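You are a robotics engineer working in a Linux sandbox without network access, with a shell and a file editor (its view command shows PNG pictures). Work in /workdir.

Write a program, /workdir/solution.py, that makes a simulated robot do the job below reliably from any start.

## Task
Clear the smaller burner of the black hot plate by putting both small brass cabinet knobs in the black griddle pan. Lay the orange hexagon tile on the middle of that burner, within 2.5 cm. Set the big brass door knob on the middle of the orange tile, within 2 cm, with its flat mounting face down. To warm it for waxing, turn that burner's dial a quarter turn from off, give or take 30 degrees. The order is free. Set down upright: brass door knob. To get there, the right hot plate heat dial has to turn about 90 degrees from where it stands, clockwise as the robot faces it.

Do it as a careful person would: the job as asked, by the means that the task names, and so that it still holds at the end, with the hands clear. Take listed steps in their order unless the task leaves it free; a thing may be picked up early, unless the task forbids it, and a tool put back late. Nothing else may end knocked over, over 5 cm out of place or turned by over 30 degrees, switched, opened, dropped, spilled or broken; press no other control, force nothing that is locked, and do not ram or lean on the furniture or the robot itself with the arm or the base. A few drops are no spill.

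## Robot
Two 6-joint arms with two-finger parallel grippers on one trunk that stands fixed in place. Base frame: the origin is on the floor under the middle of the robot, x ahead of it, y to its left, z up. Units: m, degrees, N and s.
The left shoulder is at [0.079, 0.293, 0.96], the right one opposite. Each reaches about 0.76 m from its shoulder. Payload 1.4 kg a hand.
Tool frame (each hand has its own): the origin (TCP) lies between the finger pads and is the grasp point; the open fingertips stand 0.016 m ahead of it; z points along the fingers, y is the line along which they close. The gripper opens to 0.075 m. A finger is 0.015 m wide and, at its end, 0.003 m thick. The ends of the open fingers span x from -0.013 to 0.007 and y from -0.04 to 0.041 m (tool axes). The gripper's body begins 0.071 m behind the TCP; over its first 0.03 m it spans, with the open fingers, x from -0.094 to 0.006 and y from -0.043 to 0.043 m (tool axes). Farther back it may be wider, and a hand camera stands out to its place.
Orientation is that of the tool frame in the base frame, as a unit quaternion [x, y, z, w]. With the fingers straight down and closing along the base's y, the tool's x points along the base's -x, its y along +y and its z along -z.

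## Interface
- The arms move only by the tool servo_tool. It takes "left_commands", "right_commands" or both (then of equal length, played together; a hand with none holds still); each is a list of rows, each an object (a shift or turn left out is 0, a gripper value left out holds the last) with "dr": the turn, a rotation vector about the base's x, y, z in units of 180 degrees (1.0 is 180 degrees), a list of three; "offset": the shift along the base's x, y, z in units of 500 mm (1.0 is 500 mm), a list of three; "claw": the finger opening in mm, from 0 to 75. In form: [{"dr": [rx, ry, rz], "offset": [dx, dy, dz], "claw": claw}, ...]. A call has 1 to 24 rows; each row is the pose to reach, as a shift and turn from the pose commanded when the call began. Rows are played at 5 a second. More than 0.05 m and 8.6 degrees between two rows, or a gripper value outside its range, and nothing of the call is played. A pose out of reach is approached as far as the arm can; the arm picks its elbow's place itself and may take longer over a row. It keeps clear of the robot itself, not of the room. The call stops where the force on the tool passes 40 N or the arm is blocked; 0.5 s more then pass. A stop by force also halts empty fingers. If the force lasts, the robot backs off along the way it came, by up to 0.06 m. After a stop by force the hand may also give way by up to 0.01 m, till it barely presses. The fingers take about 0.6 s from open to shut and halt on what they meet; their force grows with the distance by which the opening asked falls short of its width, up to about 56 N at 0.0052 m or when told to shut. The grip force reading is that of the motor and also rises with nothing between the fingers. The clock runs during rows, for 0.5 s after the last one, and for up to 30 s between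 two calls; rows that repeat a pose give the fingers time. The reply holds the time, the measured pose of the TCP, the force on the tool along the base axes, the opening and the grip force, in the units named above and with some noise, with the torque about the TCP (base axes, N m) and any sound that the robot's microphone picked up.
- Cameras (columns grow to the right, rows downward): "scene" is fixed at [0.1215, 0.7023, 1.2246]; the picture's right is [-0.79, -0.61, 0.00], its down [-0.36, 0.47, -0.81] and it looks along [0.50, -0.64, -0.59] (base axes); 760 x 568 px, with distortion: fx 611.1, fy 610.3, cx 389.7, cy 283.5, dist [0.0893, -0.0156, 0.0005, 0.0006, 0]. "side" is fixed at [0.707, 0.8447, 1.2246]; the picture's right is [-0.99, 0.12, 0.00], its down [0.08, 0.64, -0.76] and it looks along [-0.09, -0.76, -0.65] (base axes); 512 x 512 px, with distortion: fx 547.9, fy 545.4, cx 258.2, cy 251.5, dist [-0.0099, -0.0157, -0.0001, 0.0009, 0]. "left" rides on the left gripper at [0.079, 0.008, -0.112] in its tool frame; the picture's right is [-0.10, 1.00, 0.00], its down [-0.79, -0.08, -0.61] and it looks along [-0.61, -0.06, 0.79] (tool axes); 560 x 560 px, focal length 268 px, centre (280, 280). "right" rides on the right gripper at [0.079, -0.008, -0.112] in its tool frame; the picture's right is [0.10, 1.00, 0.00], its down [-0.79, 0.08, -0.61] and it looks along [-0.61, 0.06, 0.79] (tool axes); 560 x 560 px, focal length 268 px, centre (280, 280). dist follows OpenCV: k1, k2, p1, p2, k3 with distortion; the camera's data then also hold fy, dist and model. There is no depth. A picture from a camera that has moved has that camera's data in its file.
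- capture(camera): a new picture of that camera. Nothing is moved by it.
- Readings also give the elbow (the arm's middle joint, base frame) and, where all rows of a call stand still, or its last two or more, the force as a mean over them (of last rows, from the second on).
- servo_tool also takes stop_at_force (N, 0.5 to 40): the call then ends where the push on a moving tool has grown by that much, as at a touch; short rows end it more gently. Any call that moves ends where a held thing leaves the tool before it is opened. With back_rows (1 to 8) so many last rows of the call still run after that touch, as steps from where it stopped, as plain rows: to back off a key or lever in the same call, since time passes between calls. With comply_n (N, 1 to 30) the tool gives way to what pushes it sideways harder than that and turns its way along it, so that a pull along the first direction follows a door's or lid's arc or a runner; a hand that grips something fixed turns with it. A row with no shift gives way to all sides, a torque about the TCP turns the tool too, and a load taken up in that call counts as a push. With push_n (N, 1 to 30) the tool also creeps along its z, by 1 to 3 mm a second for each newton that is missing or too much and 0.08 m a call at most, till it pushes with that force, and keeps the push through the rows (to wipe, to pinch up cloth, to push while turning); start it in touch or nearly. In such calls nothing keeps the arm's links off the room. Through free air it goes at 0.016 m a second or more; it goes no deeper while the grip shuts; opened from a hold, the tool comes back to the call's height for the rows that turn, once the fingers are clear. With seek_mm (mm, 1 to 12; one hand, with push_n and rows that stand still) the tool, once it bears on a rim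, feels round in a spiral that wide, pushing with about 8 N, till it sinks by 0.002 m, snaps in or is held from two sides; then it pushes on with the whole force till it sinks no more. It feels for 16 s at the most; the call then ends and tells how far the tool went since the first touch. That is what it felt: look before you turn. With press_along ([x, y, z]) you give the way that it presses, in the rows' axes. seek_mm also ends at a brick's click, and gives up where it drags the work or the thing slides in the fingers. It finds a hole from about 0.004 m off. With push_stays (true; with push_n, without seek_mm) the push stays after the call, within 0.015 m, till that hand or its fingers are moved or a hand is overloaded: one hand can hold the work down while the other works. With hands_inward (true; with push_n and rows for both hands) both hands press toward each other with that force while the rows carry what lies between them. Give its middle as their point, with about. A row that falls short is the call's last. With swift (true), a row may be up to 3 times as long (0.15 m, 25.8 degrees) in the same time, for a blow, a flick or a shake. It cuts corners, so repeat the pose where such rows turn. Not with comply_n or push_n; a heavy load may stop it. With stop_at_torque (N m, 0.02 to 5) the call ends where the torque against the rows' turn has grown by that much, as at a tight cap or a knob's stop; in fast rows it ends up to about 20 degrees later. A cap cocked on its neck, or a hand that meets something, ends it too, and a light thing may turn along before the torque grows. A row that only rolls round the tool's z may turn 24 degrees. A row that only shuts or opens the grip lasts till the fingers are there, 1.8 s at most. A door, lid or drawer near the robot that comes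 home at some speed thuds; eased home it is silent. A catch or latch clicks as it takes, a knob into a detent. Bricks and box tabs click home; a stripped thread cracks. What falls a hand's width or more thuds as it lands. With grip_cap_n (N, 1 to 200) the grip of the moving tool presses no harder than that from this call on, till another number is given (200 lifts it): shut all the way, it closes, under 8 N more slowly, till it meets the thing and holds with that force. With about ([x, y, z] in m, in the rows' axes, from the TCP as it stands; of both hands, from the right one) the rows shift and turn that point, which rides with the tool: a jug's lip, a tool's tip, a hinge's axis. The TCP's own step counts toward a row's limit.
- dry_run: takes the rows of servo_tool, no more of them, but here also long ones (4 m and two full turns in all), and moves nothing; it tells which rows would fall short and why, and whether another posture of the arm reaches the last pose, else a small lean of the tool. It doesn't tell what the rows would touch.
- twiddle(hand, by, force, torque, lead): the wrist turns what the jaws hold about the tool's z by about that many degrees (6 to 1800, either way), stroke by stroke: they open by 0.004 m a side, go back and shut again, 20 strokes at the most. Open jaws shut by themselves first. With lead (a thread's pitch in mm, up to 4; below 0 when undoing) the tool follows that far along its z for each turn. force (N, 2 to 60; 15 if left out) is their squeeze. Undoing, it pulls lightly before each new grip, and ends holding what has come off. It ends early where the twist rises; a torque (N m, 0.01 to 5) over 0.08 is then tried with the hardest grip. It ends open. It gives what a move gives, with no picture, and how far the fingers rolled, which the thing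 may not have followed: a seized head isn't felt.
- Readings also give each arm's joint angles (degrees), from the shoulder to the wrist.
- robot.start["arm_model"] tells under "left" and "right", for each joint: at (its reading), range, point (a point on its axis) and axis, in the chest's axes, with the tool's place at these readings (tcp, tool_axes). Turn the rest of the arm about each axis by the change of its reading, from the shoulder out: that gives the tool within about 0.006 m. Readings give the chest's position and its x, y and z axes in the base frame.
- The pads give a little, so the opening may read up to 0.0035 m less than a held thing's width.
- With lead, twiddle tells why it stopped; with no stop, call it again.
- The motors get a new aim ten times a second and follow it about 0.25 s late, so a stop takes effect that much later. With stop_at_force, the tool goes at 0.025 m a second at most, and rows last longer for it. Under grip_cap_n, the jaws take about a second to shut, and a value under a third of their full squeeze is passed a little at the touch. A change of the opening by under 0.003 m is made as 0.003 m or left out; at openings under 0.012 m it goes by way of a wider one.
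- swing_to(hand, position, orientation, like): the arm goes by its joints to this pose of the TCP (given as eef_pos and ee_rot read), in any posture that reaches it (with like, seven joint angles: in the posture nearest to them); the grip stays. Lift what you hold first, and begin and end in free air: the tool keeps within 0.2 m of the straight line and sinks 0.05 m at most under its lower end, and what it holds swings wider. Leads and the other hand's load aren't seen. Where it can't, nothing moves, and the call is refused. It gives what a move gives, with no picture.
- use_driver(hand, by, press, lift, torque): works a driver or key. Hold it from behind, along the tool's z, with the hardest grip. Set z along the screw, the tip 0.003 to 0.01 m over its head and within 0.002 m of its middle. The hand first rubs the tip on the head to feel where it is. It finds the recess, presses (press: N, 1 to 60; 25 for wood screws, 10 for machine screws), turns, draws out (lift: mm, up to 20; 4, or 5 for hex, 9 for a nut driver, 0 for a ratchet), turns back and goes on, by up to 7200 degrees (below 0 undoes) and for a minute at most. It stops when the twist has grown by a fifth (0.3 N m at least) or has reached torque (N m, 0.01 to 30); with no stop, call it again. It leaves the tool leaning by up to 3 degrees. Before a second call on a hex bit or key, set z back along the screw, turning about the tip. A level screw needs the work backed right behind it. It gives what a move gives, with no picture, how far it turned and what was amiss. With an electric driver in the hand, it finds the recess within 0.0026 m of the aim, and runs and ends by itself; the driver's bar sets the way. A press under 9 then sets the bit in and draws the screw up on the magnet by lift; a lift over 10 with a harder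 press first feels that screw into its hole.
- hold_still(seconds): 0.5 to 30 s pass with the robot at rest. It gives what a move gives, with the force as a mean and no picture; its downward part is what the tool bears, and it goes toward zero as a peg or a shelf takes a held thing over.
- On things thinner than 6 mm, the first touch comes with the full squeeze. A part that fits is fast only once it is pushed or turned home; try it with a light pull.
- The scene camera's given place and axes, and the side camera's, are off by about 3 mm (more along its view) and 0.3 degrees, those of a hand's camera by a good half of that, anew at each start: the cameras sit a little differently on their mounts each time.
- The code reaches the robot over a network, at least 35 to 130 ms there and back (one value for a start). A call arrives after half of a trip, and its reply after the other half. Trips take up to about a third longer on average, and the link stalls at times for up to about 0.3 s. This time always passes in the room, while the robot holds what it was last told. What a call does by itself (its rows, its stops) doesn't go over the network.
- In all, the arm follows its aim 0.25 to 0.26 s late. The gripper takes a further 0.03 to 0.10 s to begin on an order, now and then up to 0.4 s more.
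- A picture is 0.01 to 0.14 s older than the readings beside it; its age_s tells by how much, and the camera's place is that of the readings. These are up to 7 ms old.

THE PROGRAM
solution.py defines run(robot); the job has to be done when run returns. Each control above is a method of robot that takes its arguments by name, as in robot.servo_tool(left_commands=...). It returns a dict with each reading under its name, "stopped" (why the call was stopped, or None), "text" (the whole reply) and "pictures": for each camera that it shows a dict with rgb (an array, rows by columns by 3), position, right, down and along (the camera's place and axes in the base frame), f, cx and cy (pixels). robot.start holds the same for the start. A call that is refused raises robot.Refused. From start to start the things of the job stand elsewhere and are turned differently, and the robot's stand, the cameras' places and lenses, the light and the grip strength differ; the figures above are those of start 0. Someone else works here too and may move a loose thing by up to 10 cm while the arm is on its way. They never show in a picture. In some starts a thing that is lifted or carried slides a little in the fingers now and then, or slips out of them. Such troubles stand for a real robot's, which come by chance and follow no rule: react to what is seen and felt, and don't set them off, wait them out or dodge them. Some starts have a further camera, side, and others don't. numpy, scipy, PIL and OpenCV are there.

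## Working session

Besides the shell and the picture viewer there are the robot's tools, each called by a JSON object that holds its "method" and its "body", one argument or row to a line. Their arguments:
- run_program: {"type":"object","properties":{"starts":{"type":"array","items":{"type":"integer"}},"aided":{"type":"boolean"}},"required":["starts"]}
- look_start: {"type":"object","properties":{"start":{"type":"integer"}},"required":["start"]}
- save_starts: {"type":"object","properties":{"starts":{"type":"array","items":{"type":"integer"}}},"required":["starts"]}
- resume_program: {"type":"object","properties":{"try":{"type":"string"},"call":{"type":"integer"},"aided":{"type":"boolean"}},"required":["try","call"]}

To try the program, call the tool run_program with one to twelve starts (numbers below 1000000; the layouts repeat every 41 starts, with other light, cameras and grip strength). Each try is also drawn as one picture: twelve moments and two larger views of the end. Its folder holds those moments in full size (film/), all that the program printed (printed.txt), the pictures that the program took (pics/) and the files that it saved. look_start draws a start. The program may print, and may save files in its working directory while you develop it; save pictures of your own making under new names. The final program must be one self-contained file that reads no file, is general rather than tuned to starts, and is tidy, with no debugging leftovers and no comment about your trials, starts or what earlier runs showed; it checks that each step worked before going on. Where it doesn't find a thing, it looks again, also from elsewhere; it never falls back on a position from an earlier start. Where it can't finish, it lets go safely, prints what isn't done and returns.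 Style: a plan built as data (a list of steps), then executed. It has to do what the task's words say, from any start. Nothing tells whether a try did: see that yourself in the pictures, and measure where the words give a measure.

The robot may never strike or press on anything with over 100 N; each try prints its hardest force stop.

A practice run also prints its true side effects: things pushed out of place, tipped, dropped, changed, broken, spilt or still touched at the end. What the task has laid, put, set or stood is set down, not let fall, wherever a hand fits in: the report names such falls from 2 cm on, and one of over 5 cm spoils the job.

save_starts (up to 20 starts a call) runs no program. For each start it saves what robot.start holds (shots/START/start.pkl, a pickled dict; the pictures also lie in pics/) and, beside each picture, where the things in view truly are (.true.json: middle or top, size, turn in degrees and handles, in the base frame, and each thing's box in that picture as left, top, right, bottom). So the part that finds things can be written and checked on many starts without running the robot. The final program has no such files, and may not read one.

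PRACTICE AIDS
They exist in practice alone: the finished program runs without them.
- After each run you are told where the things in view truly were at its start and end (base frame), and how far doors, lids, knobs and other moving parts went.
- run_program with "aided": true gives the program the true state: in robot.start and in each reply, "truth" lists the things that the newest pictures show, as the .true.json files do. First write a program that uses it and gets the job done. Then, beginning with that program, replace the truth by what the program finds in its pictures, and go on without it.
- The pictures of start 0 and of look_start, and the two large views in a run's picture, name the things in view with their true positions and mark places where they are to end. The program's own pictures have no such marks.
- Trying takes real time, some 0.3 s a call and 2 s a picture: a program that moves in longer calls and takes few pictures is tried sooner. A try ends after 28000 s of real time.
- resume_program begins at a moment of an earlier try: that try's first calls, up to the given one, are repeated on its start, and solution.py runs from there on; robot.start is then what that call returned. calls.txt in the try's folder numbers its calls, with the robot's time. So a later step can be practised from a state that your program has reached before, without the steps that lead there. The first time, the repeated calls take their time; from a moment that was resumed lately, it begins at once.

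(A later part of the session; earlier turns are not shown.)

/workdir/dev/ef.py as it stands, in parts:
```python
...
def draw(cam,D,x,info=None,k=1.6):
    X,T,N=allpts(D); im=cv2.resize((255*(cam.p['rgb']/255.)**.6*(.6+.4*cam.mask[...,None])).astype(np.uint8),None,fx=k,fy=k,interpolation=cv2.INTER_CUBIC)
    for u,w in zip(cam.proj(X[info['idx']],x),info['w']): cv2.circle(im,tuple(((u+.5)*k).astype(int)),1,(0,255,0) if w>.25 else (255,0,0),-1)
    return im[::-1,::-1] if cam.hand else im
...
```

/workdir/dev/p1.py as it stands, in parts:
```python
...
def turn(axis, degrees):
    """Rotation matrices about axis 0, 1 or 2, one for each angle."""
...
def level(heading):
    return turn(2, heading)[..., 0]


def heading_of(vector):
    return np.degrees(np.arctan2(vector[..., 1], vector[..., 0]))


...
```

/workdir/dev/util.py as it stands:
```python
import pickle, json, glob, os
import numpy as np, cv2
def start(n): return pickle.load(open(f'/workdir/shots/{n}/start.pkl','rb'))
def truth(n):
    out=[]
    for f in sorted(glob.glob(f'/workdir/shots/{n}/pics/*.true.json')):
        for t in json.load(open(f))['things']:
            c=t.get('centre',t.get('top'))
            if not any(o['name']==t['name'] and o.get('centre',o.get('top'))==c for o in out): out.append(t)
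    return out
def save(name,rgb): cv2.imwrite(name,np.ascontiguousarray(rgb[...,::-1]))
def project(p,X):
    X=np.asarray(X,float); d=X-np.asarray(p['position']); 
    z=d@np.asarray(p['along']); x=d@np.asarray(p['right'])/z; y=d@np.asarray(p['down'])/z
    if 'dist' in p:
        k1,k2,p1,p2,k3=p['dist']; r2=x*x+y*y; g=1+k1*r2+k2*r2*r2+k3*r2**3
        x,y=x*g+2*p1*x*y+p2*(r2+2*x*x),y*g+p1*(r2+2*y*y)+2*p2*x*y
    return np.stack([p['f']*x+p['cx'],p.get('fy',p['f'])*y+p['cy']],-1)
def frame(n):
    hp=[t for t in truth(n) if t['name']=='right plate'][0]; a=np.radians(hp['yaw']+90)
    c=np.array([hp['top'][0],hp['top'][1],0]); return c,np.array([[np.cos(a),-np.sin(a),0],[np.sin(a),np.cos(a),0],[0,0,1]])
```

View /workdir/dev/c1.png

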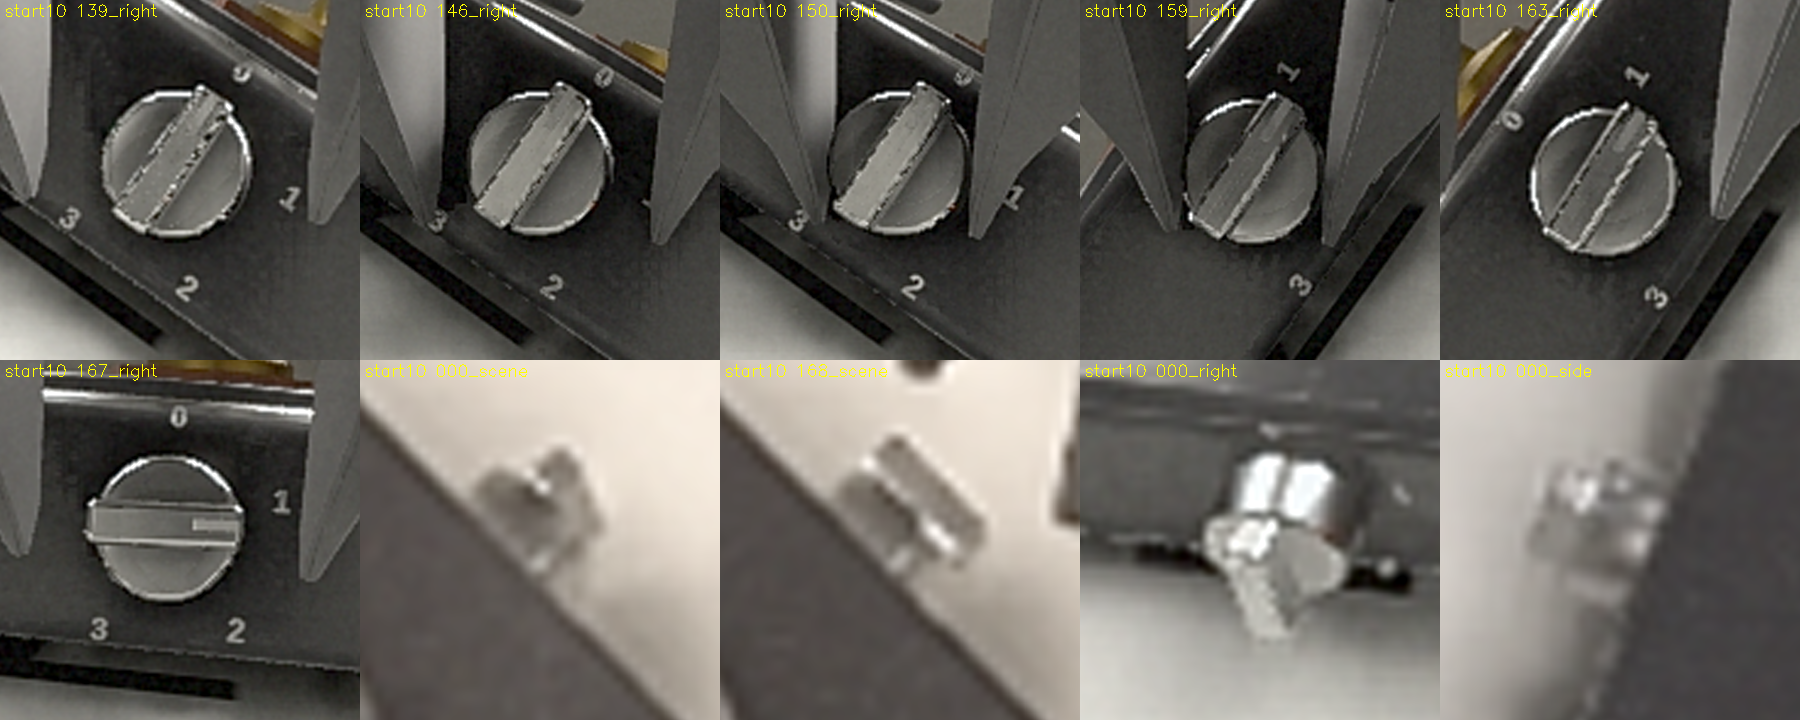

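```bash
cd /workdir/dev; python3 - <<'E'
from util import *
import collections
np.set_printoptions(precision=3,suppress=True,linewidth=200)
print(pickle.load(open('dim.pkl','rb')))
C=collections.Counter(); F=collections.defaultdict(list)
for n in range(60):
    for k,p in start(n)['pictures'].items():
        C[k,p.get('model'),p['rgb'].shape,tuple(sorted(p))]+=1; F[k].append([p['f'],p['cx'],p['cy'],*(p.get('dist',[0])[:1]),*p['position']])
for k,v in C.items(): print(k[:3],v)
print(list(C)[0][3])
for k,v in F.items(): print(k,np.min(v,0),np.max(v,0))
o=[]
for n in range(0,60,5):
    s=start(n); c,R=frame(n)
    for cam in ('scene','right'):
        p=s['pictures'][cam]; P=c+R@[-.06,-.11,.5]; u=project(p,P); r=.22*p['f']/((P-p['position'])@p['along']); Z=150/r
        o.append(cv2.warpAffine(p['rgb'],np.array([[Z,0,-(u[0]-r)*Z],[0,Z,-(u[1]-r)*Z]]),(300,300)))
save('c1.png',np.vstack([np.hstack(o[i:i+6]) for i in range(0,24,6)]))
E
```

```text
{'xtf': np.float64(-0.1247629780062273), 'xtb': np.float64(0.12376399844940038), 'xbf': np.float64(-0.1348317403376924), 'xbb': np.float64(0.12166353919446715), 'zt': np.float64(0.5016009260891171), 'zb': np.float64(0.44971813765791224), 'y0t': np.float64(-0.12406201627038656), 'y0b': np.float64(-0.12264746219773573), 'y1t': np.float64(0.3741750097917775), 'y1b': np.float64(0.37295321367468676), 'cf': np.float64(-0.23957179885943), 'cb': np.float64(0.27947851604379714), 'ce': np.float64(-0.41503360337477174), 'panz': np.float64(0.5311309980349168), 'panr': np.float64(0.1251783834037755), 'rb': 0.0725, 'rr': 0.08, 'zr': 0.506}
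('scene', 'radial', (568, 760, 3)) 60
('right', None, (560, 560, 3)) 60
('left', None, (560, 560, 3)) 60
('side', 'radial', (512, 512, 3)) 60
('age_s', 'along', 'cx', 'cy', 'dist', 'down', 'f', 'fy', 'model', 'position', 'rgb', 'right')
scene [473.    389.7   283.5     0.089  -0.139  -0.851   1.132] [759.5   389.7   283.5     0.089   1.235   1.376   1.65 ]
right [267.8   280.    280.      0.      0.183  -0.418   0.893] [267.8   280.    280.      0.      0.371  -0.005   0.996]
left [267.8   280.    280.      0.      0.189  -0.04    0.889] [267.8   280.    280.      0.      0.354   0.447   0.998]
side [414.2   258.2   251.5    -0.01   -0.033  -1.164   1.13 ] [684.7   258.2   251.5    -0.01    1.395   1.561   2.05 ]
```

View /workdir/dev/c1.png

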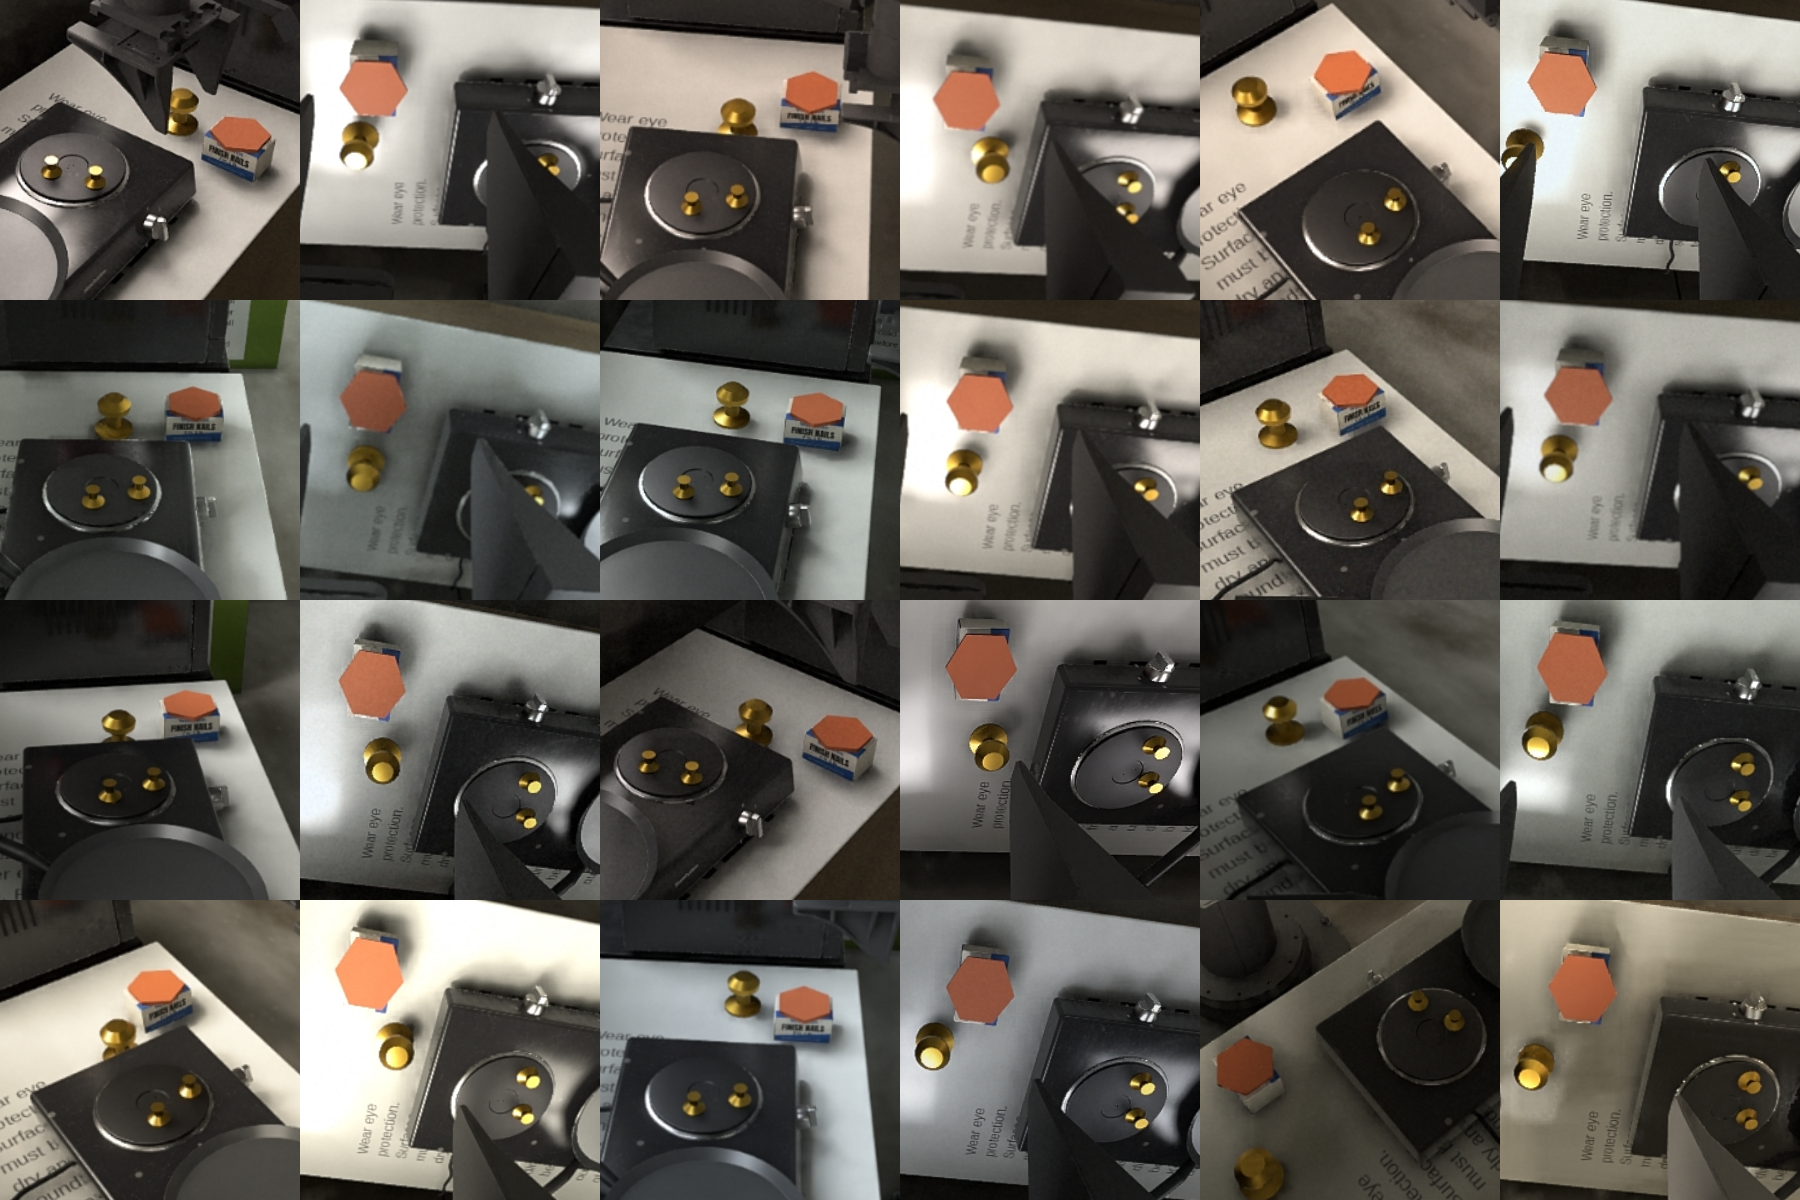

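```bash
cd /workdir/dev; cat > p2.py <<'E'


# ---------------------------------------------------------------- pictures

class View:
    """A picture without lens distortion, its camera's place (eye) and axes (right, down, along as columns)."""

    def __init__(self, picture):
        self.focal = np.array([picture["f"], picture.get("fy", picture["f"])])
        self.middle = np.array([picture["cx"], picture["cy"]]) - 0.5
        lens = np.array([[self.focal[0], 0, self.middle[0]], [0, self.focal[1], self.middle[1]], [0, 0, 1]])
        dist = np.array(picture.get("dist", np.zeros(5)), float)
        rgb = np.ascontiguousarray(picture["rgb"][..., :3], np.uint8)
        self.size = np.array(rgb.shape[1::-1])
        inside = cv2.undistort(np.full(rgb.shape[:2], 255, np.uint8), lens, dist) // 250
        self.free = cv2.erode(inside, np.ones((7, 7), np.uint8), borderValue=0)
        self.eye = np.array(picture["position"], float)
        self.axes = Rotation.from_matrix(np.transpose([picture["right"], picture["down"], picture["along"]])).as_matrix()
        rgb = cv2.GaussianBlur(cv2.undistort(rgb, lens, dist).astype(np.float32), (0, 0), 0.6)
        self.tone = np.sqrt(rgb + 4)
        self.colours = self.colour_maps(rgb)

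    @staticmethod
    def colour_maps(rgb):
        """How surely each pixel is brass or orange, once the light's colour cast is taken out."""
        high = rgb.max(-1)
        grey = (high < 245) & (high - rgb.min(-1) < 0.33 * high)
        white = rgb[grey & (high >= np.percentile(high[grey], 75))].mean(0)
        red, green, blue = np.moveaxis(rgb / white, -1, 0)
        warm = np.clip(((red - blue) / (red + 0.08) - 0.16) / 0.24, 0, 1)
        yellow = np.clip(((green - blue) / np.maximum(red - blue, 0.01) - 0.42) / 0.14, 0, 1)
        return {"brass": warm * yellow * (green < 1.05 * red), "orange": warm * (1 - yellow) * (green > 0.3 * red)}

    def pixels(self, points, eye=None, axes=None):
        """Where points show; those behind the camera land far outside the picture."""
        local = (points - (self.eye if eye is None else eye)) @ (self.axes if axes is None else axes)
        depth = local[..., 2:]
        return np.where(depth > 0.01, local[..., :2] / np.maximum(depth, 0.01) * self.focal + self.middle, -1e4)

    def rays(self, pixels):
        flat = (pixels - self.middle) / self.focal
        return np.concatenate([flat, np.ones_like(flat[..., :1])], -1) @ self.axes.T

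    def at_height(self, pixel, height):
        ray = self.rays(pixel)
        return self.eye + ray * (height - self.eye[2]) / min(ray[2], -1e-3)

    def sample(self, image, pixels):
        """The image at these pixels; beyond the picture its border, which is never free."""
        column, row = np.moveaxis(np.clip(np.rint(pixels), 0, self.size - 1).astype(int), -1, 0)
        return image[row, column]

    def cover(self, points):
        """Leave out what the convex hull of these points hides."""
        pixels = self.pixels(points)
        pixels = pixels[np.abs(pixels).max(-1) < 9e3]
        if len(pixels) > 2:
            cv2.fillConvexPoly(self.free, cv2.convexHull(pixels.astype(np.int32)), 0)

    def edge_field(self, blur):
        """For each pixel the way toward the brighter side, and the edge's way without that sign (angle doubled)."""
        grey = cv2.GaussianBlur(self.tone.mean(-1), (0, 0), 1.0)
        slope = (cv2.Sobel(grey, -1, 1, 0) + 1j * cv2.Sobel(grey, -1, 0, 1)) / 8
        way = slope / (np.abs(slope) + 1e-6)
        strength = np.minimum(np.abs(slope), 0.8) * self.free
        parts = np.stack([way * strength, way ** 2 * strength], -1).astype(np.complex64)
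        return cv2.GaussianBlur(parts.view(np.float32), (0, 0), blur).view(np.complex64)

    def nearest_edges(self, pixels, along, reach):
        """How far the best edge lies from each pixel, across the way along, and how much it counts."""
        steps = np.arange(-reach - 1, reach + 1.01, 0.5)
        across = along[:, ::-1] * [-1, 1]
        profile = 0
        for shift in (-2, 0, 2):
            grid = (pixels[:, None] + steps[:, None] * across[:, None] + shift * along[:, None]).astype(np.float32)
            profile = profile + cv2.remap(self.tone, grid, None, cv2.INTER_LINEAR, borderMode=cv2.BORDER_REPLICATE) / 3
        rise = np.linalg.norm(profile[:, 2:] - profile[:, :-2], axis=2) / np.sqrt(3)
        before, here, after = rise[:, :-2], rise[:, 1:-1], rise[:, 2:]
        merit = here * (here >= before) * (here >= after) * np.exp(-0.5 * (steps[2:-2] / reach) ** 2)
        best = np.arange(len(pixels)), merit.argmax(1)
        fine = 0.25 * (before[best] - after[best]) / np.minimum(before[best] - 2 * here[best] + after[best], -1e-6)
        found = merit[best] > 0
        return steps[2:-2][best[1]] + fine * found, np.clip((here[best] - 0.12) / 0.4, 0, 1) * found


def outline(corners, spacing=0.01, closed=True):
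    """Points along a polygon's sides, each followed by a second one a little ahead of it."""
    corners = np.asarray(corners, float)
    marks = []
    for start, end in list(zip(corners, np.roll(corners, -1, 0)))[:None if closed else -1]:
        length = np.linalg.norm(end - start)
        count = max(int(length / spacing), 1)
        parts = ((np.arange(count) + 0.5) / count)[:, None] + [0, 0.0005 / length]
        marks.append(start + parts.reshape(-1, 1) * (end - start))
    return np.concatenate(marks)


def circle(radius, height=0.0, count=48):
    return radius * level(np.arange(count) * 360 / count) + height * Z


def ring_outline(radius, height, count=60):
    return radius * level((np.arange(count)[:, None] * 360 / count + [0, 0.3]).ravel()) + height * Z


def placed(points, poses):
    """Points of a thing's own frame, for poses given as x, y and heading."""
    poses = np.asarray(poses, float)
    return points @ np.swapaxes(turn(2, poses[..., 2]), -1, -2) + (poses * [1, 1, 0])[..., None, :]


def edge_scores(views, draw, trials, blur, signed=False):
    """For each trial of the parameters, how well the outlines that draw gives for them lie on edges."""
    fields = [view.edge_field(blur) for view in views]
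    scores = []
    for batch in np.array_split(trials, len(trials) // 2000 + 1):
        score = 0
        for view, field_, pixels in zip(views, fields, draw(batch)):
            step = pixels[:, 1::2] - pixels[:, ::2]
            across = 1j * step[..., 0] - step[..., 1]
            across = np.conj(across) / (np.abs(across) + 1e-9)
            seen = view.sample(field_, pixels[:, ::2])
            score = score + (seen[..., 0] * across if signed else seen[..., 1] * across ** 2).real.sum(-1)
        scores.append(score)
    return np.concatenate(scores)


def grid(*axes):
    return np.stack(np.meshgrid(*axes, indexing="ij"), -1).reshape(-1, len(axes))


def fit_edges(views, draw, prior, spread, guess=None, reaches=(6, 4, 2.5, 2), noise=1.5):
    """Fit parameters, with a prior and its covariance, so that the outlines lie on edges.

    Returns the parameters, their covariance and the share of the outlines in sight that found an edge.
    """
    values = np.array(prior if guess is None else guess, float)
    firmness = np.linalg.inv(spread)
    nudges = np.sqrt(np.diag(spread)) / 100
    for reach in reaches:
        slopes, misses, weights = [np.zeros((0, len(values)))], [np.zeros(0)], [np.zeros(0)]
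        for view, pixels in zip(views, draw(values + np.r_[[0 * nudges], np.diag(nudges)])):
            seen = view.sample(view.free, pixels[0, ::2]) > 0
            if seen.any():
                marks = pixels[:, ::2][:, seen]
                along = pixels[0, 1::2][seen] - marks[0]
                along /= np.linalg.norm(along, axis=1, keepdims=True) + 1e-9
                miss, weight = view.nearest_edges(marks[0], along, reach)
                slopes.append(((marks[1:] - marks[0]) * along[:, ::-1] * [-1, 1]).sum(-1).T / nudges)
                misses.append(miss)
                weights.append(weight)
        slopes, misses, weights = np.concatenate(slopes), np.concatenate(misses), np.concatenate(weights)
        change = np.zeros(len(values))
        for width in (reach, reach / 2, reach / 3, reach / 3):
            trust = weights / (1 + ((misses - slopes @ change) / width) ** 2) ** 2
            covariance = np.linalg.inv(slopes.T * trust @ slopes / noise ** 2 + firmness)
            change = covariance @ (slopes.T @ (trust * misses) / noise ** 2 + firmness @ (prior - values))
        values = values + change
    return values, covariance, trust.sum() / (len(trust) + 10)
E
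cat > t5.py <<'E'
exec(open('p1.py').read()+open('p2.py').read()+open('p3.py').read())
from util import start,truth,frame,save
import time,sys
np.set_printoptions(precision=3,suppress=True,linewidth=220)
TOP=[(-.1248,-.124,.5016),(.1238,-.124,.5016),(.1238,.374,.5016),(-.1248,.374,.5016)]
BOT=[(-.1348,-.1226,.4497),(.1217,-.1226,.4497),(.1217,.373,.4497),(-.1348,.373,.4497)]
M=np.r_[outline(TOP,.04),outline(BOT,.04)]-.125*Y
T=grid(np.arange(.25,.85,.015),np.arange(-.6,.6,.015),np.arange(-75,76,5.))
print(len(T),len(M)//2)
for n in range(0,60,3):
    s=start(n); c,R=frame(n); t=np.r_[(c+R@[0,.125,0])[:2],heading_of(R[:,0])]; out=[]
    for cam in ('scene','side'):
        v=View(s['pictures'][cam]); t0=time.time()
        sc=edge_scores([v],lambda p:[v.pixels(placed(M,p))],T,5,True); b=T[sc.argmax()]; far=(np.linalg.norm((T-b)*[1,1,.004],axis=1)>.07)
        out+=[b-t,round(sc.max(),2),round(sc[far].max(),2),round(time.time()-t0,1)]
    print(n,*out)
E
python3 t5.py
```

```text
99200 72
0 [-0.015 -0.005  0.   ] 6.74 4.49 1.3 [0.   0.01 0.  ] 13.65 11.12 1.3
3 [0. 0. 0.] 13.77 8.96 1.3 [-0.015  0.     0.   ] 14.8 9.96 1.2
6 [0.    0.005 0.   ] 12.23 10.2 1.3 [0.    0.005 0.   ] 12.12 9.74 1.5
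9 [0.01 0.   0.  ] 6.81 5.71 1.6 [-0.005 -0.015  0.   ] 9.68 7.59 1.4
12 [ 0.005 -0.005  0.   ] 14.61 10.55 1.2 [-0.025  0.01   5.   ] 8.24 6.41 1.1
15 [ 0.005 -0.005  0.   ] 8.14 6.57 1.4 [ 0.005 -0.005  0.   ] 12.96 11.23 1.2
18 [0.    0.015 0.   ] 10.03 7.82 1.4 [-0.015  0.     0.   ] 13.03 10.31 1.3
21 [-0.015  0.     0.   ] 5.21 4.4 1.3 [-0.015  0.015  0.   ] 13.13 10.53 1.4
24 [-0.01 -0.02  0.  ] 11.71 8.13 1.3 [-0.01  0.01  0.  ] 10.43 8.69 1.4
27 [-0.015 -0.005  5.   ] 10.98 8.02 1.4 [-0.03  0.01  0.  ] 5.61 5.15 1.3
30 [0.005 0.    0.   ] 9.96 8.33 1.3 [-0.04   0.015 -5.   ] 7.78 7.2 1.2
33 [-0.01  0.    0.  ] 11.69 8.73 1.3 [-0.055  0.     0.   ] 7.45 7.27 1.2
36 [0.003 0.009 0.   ] 5.13 4.54 1.6 [0.003 0.009 0.   ] 11.03 9.08 1.6
39 [-0.01  0.01  0.  ] 15.24 10.85 1.5 [-0.01  -0.005  0.   ] 15.18 12.0 1.5
42 [ 0.005 -0.009  0.   ] 7.84 6.61 1.5 [-0.145 -0.369  0.   ] 9.47 9.26 1.6
45 [-0.01  0.    0.  ] 13.21 10.29 1.6 [-0.01  0.    0.  ] 15.83 13.09 1.4
48 [-0.375 -0.185  0.   ] 8.09 7.43 1.4 [-0.015 -0.005  0.   ] 15.61 12.84 1.7
51 [-0.01  0.01  0.  ] 14.26 9.95 1.6 [-0.025  0.01   0.   ] 5.8 5.07 1.4
54 [-0.04 -0.01  5.  ] 6.53 5.64 1.3 [  0.23   -0.145 -50.   ] 6.53 5.8 1.4
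57 [0.005 0.    0.   ] 10.35 6.69 1.5 [-0.01  0.    0.  ] 12.44 9.09 1.3
```

```bash
cd /workdir/dev; ls; cat p1.py; cat p2.py
```

```text
an2.py
an3.py
an4.py
ba.py
c1.png
c2.png
c3.png
c4.png
cal10.pkl
cal2.pkl
crops.py
dim.pkl
e1.py
e2.py
e3.py
e4.py
e5.py
e6.py
e7.py
ef.py
eh.py
kin0.py
lib0.py
m0.png
m1.png
m2.png
mont.py
ov.py
p1.py
p2.py
p3.py
p4.py
reach.py
t1.py
t2.py
t3.py
t4.py
t5.py
top.py
tw.py
util.py
zoom.py
"""Clear the small burner, lay the tile on it, stand the door knob on the tile and turn the burner's dial.

Lengths are in metres and angles in degrees. Positions are in the robot's base frame unless said otherwise.
"""
from dataclasses import dataclass, field

import cv2
import numpy as np
from scipy.optimize import least_squares, minimize
from scipy.spatial.transform import Rotation

X, Y, Z = np.eye(3)


class Trouble(Exception):
    """A step did not go as planned."""


# ---------------------------------------------------------------- geometry and arm kinematics

SIDES = {"left": 1, "right": -1}
UPPER_ARM, FOREARM, WRIST_LINK, WRIST_KINK = 0.264, 0.2522, 0.074, 13.76
WRIST_TO_TCP = np.array([0.044, 0.0, 0.1663])
JOINT_LOW = np.array([-100.0, -85.0, 7.0, -86.0, -86.0, -116.0])
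JOINT_HIGH = np.array([100.0, 116.5, 135.0, 86.0, 86.0, 116.0])


def turn(axis, degrees):
    """Rotation matrices about axis 0, 1 or 2, one for each angle."""
    angle = np.radians(degrees)
    matrix = np.zeros(np.shape(angle) + (3, 3))
    i, j = (axis + 1) % 3, (axis + 2) % 3
    matrix[..., axis, axis] = 1
    matrix[..., i, i] = matrix[..., j, j] = np.cos(angle)
    matrix[..., j, i] = np.sin(angle)
    matrix[..., i, j] = -np.sin(angle)
    return matrix


def spin(vector):
    """The rotation matrix of a rotation vector in degrees."""
    return Rotation.from_rotvec(vector, degrees=True).as_matrix()


def spin_between(start, end):
    """The rotation vector in degrees that turns the axes start into the axes end."""
    return Rotation.from_matrix(end @ np.swapaxes(start, -1, -2)).as_rotvec(degrees=True)


def attitude(heading, pitch, roll=0.0):
    """Tool axes for fingers that point along heading, pitch below level; at roll 0 they close level."""
    return turn(2, heading) @ turn(1, 90 + np.asarray(pitch)) @ turn(2, roll)


def level(heading):
    return turn(2, heading)[..., 0]


def heading_of(vector):
    return np.degrees(np.arctan2(vector[..., 1], vector[..., 0]))


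def flat_distance(a, b):
    return np.linalg.norm((np.asarray(a) - b)[..., :2], axis=-1)


def arm_base(side):
    return np.array([0.06, 0.3 * SIDES[side], 0.96])


def skeleton(side, joints):
    """Shoulder, elbow, first wrist joint, second wrist joint and the tool's axes."""
    swivel, lift, bend, nod, wag, roll = np.moveaxis(np.asarray(joints, float), -1, 0)
    plane = turn(2, swivel)
    hand = plane @ turn(1, lift + bend + WRIST_KINK + nod)
    shoulder = arm_base(side) + 0.02 * plane[..., 0]
    elbow = shoulder + UPPER_ARM * (plane @ turn(1, lift))[..., 2]
    wrist = elbow + FOREARM * (plane @ turn(1, lift + bend))[..., 2]
    return shoulder, elbow, wrist, wrist + WRIST_LINK * hand[..., 2], hand @ turn(0, wag) @ turn(2, roll)


def forward(side, joints):
    """The TCP and the tool's axes at these joint angles."""
    *_, wrist, axes = skeleton(side, joints)
    return wrist + axes @ WRIST_TO_TCP, axes


def inverse(side, tcp, axes):
    """Joint angles for tool poses, and how much farther the arm could stretch (below 0: out of reach)."""
    wrist = tcp - axes @ WRIST_TO_TCP - arm_base(side)
    swivel = heading_of(wrist)
    rest = turn(2, -swivel) @ axes
    slope = np.arctan2(rest[..., 0, 2], rest[..., 2, 2]) % (2 * np.pi)
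    wag = -np.arcsin(np.clip(rest[..., 1, 2], -1, 1))
    roll = np.arctan2(rest[..., 1, 0], rest[..., 1, 1])
    out = np.hypot(wrist[..., 0], wrist[..., 1]) - 0.02 - WRIST_LINK * np.sin(slope)
    up = wrist[..., 2] - WRIST_LINK * np.cos(slope)
    span = np.hypot(out, up)
    bend = np.arccos(np.clip((span ** 2 - UPPER_ARM ** 2 - FOREARM ** 2) / (2 * UPPER_ARM * FOREARM), -1, 1))
    lift = np.arctan2(out, up) % (2 * np.pi) - np.arctan2(FOREARM * np.sin(bend), UPPER_ARM + FOREARM * np.cos(bend))
    nod = slope - lift - bend - np.radians(WRIST_KINK)
    joints = np.stack([swivel, *np.degrees([lift, bend, nod, wag, roll])], -1)
    return joints, UPPER_ARM + FOREARM - span


# ---------------------------------------------------------------- pictures

class View:
    """A picture without lens distortion, its camera's place (eye) and axes (right, down, along as columns)."""

    def __init__(self, picture):
        self.focal = np.array([picture["f"], picture.get("fy", picture["f"])])
        self.middle = np.array([picture["cx"], picture["cy"]]) - 0.5
        lens = np.array([[self.focal[0], 0, self.middle[0]], [0, self.focal[1], self.middle[1]], [0, 0, 1]])
        dist = np.array(picture.get("dist", np.zeros(5)), float)
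        rgb = np.ascontiguousarray(picture["rgb"][..., :3], np.uint8)
        self.size = np.array(rgb.shape[1::-1])
        inside = cv2.undistort(np.full(rgb.shape[:2], 255, np.uint8), lens, dist) // 250
        self.free = cv2.erode(inside, np.ones((7, 7), np.uint8), borderValue=0)
        self.eye = np.array(picture["position"], float)
        self.axes = Rotation.from_matrix(np.transpose([picture["right"], picture["down"], picture["along"]])).as_matrix()
        rgb = cv2.GaussianBlur(cv2.undistort(rgb, lens, dist).astype(np.float32), (0, 0), 0.6)
        self.tone = np.sqrt(rgb + 4)
        self.colours = self.colour_maps(rgb)

    @staticmethod
    def colour_maps(rgb):
        """How surely each pixel is brass or orange, once the light's colour cast is taken out."""
        high = rgb.max(-1)
        grey = (high < 245) & (high - rgb.min(-1) < 0.33 * high)
        white = rgb[grey & (high >= np.percentile(high[grey], 75))].mean(0)
        red, green, blue = np.moveaxis(rgb / white, -1, 0)
        warm = np.clip(((red - blue) / (red + 0.08) - 0.16) / 0.24, 0, 1)
        yellow = np.clip(((green - blue) / np.maximum(red - blue, 0.01) - 0.42) / 0.14, 0, 1)
        return {"brass": warm * yellow * (green < 1.05 * red), "orange": warm * (1 - yellow) * (green > 0.3 * red)}

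    def pixels(self, points, eye=None, axes=None):
        """Where points show; those behind the camera land far outside the picture."""
        local = (points - (self.eye if eye is None else eye)) @ (self.axes if axes is None else axes)
        depth = local[..., 2:]
        return np.where(depth > 0.01, local[..., :2] / np.maximum(depth, 0.01) * self.focal + self.middle, -1e4)

    def rays(self, pixels):
        flat = (pixels - self.middle) / self.focal
        return np.concatenate([flat, np.ones_like(flat[..., :1])], -1) @ self.axes.T

    def at_height(self, pixel, height):
        ray = self.rays(pixel)
        return self.eye + ray * (height - self.eye[2]) / min(ray[2], -1e-3)

    def sample(self, image, pixels):
        """The image at these pixels; beyond the picture its border, which is never free."""
        column, row = np.moveaxis(np.clip(np.rint(pixels), 0, self.size - 1).astype(int), -1, 0)
        return image[row, column]

    def cover(self, points):
        """Leave out what the convex hull of these points hides."""
        pixels = self.pixels(points)
        pixels = pixels[np.abs(pixels).max(-1) < 9e3]
        if len(pixels) > 2:
            cv2.fillConvexPoly(self.free, cv2.convexHull(pixels.astype(np.int32)), 0)

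    def edge_field(self, blur):
        """For each pixel the way toward the brighter side, and the edge's way without that sign (angle doubled)."""
        grey = cv2.GaussianBlur(self.tone.mean(-1), (0, 0), 1.0)
        slope = (cv2.Sobel(grey, -1, 1, 0) + 1j * cv2.Sobel(grey, -1, 0, 1)) / 8
        way = slope / (np.abs(slope) + 1e-6)
        strength = np.minimum(np.abs(slope), 0.8) * self.free
        parts = np.stack([way * strength, way ** 2 * strength], -1).astype(np.complex64)
        return cv2.GaussianBlur(parts.view(np.float32), (0, 0), blur).view(np.complex64)

    def nearest_edges(self, pixels, along, reach):
        """How far the best edge lies from each pixel, across the way along, and how much it counts."""
        steps = np.arange(-reach - 1, reach + 1.01, 0.5)
        across = along[:, ::-1] * [-1, 1]
        profile = 0
        for shift in (-2, 0, 2):
            grid = (pixels[:, None] + steps[:, None] * across[:, None] + shift * along[:, None]).astype(np.float32)
            profile = profile + cv2.remap(self.tone, grid, None, cv2.INTER_LINEAR, borderMode=cv2.BORDER_REPLICATE) / 3
        rise = np.linalg.norm(profile[:, 2:] - profile[:, :-2], axis=2) / np.sqrt(3)
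        before, here, after = rise[:, :-2], rise[:, 1:-1], rise[:, 2:]
        merit = here * (here >= before) * (here >= after) * np.exp(-0.5 * (steps[2:-2] / reach) ** 2)
        best = np.arange(len(pixels)), merit.argmax(1)
        fine = 0.25 * (before[best] - after[best]) / np.minimum(before[best] - 2 * here[best] + after[best], -1e-6)
        found = merit[best] > 0
        return steps[2:-2][best[1]] + fine * found, np.clip((here[best] - 0.12) / 0.4, 0, 1) * found


def outline(corners, spacing=0.01, closed=True):
    """Points along a polygon's sides, each followed by a second one a little ahead of it."""
    corners = np.asarray(corners, float)
    marks = []
    for start, end in list(zip(corners, np.roll(corners, -1, 0)))[:None if closed else -1]:
        length = np.linalg.norm(end - start)
        count = max(int(length / spacing), 1)
        parts = ((np.arange(count) + 0.5) / count)[:, None] + [0, 0.0005 / length]
        marks.append(start + parts.reshape(-1, 1) * (end - start))
    return np.concatenate(marks)


def circle(radius, height=0.0, count=48):
    return radius * level(np.arange(count) * 360 / count) + height * Z


def ring_outline(radius, height, count=60):
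    return radius * level((np.arange(count)[:, None] * 360 / count + [0, 0.3]).ravel()) + height * Z


def placed(points, poses):
    """Points of a thing's own frame, for poses given as x, y and heading."""
    poses = np.asarray(poses, float)
    return points @ np.swapaxes(turn(2, poses[..., 2]), -1, -2) + (poses * [1, 1, 0])[..., None, :]


def edge_scores(views, draw, trials, blur, signed=False):
    """For each trial of the parameters, how well the outlines that draw gives for them lie on edges."""
    fields = [view.edge_field(blur) for view in views]
    scores = []
    for batch in np.array_split(trials, len(trials) // 2000 + 1):
        score = 0
        for view, field_, pixels in zip(views, fields, draw(batch)):
            step = pixels[:, 1::2] - pixels[:, ::2]
            across = 1j * step[..., 0] - step[..., 1]
            across = np.conj(across) / (np.abs(across) + 1e-9)
            seen = view.sample(field_, pixels[:, ::2])
            score = score + (seen[..., 0] * across if signed else seen[..., 1] * across ** 2).real.sum(-1)
        scores.append(score)
    return np.concatenate(scores)


def grid(*axes):
    return np.stack(np.meshgrid(*axes, indexing="ij"), -1).reshape(-1, len(axes))


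def fit_edges(views, draw, prior, spread, guess=None, reaches=(6, 4, 2.5, 2), noise=1.5):
    """Fit parameters, with a prior and its covariance, so that the outlines lie on edges.

    Returns the parameters, their covariance and the share of the outlines in sight that found an edge.
    """
    values = np.array(prior if guess is None else guess, float)
    firmness = np.linalg.inv(spread)
    nudges = np.sqrt(np.diag(spread)) / 100
    for reach in reaches:
        slopes, misses, weights = [np.zeros((0, len(values)))], [np.zeros(0)], [np.zeros(0)]
        for view, pixels in zip(views, draw(values + np.r_[[0 * nudges], np.diag(nudges)])):
            seen = view.sample(view.free, pixels[0, ::2]) > 0
            if seen.any():
                marks = pixels[:, ::2][:, seen]
                along = pixels[0, 1::2][seen] - marks[0]
                along /= np.linalg.norm(along, axis=1, keepdims=True) + 1e-9
                miss, weight = view.nearest_edges(marks[0], along, reach)
                slopes.append(((marks[1:] - marks[0]) * along[:, ::-1] * [-1, 1]).sum(-1).T / nudges)
                misses.append(miss)
                weights.append(weight)
        slopes, misses, weights = np.concatenate(slopes), np.concatenate(misses), np.concatenate(weights)
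        change = np.zeros(len(values))
        for width in (reach, reach / 2, reach / 3, reach / 3):
            trust = weights / (1 + ((misses - slopes @ change) / width) ** 2) ** 2
            covariance = np.linalg.inv(slopes.T * trust @ slopes / noise ** 2 + firmness)
            change = covariance @ (slopes.T @ (trust * misses) / noise ** 2 + firmness @ (prior - values))
        values = values + change
    return values, covariance, trust.sum() / (len(trust) + 10)
```

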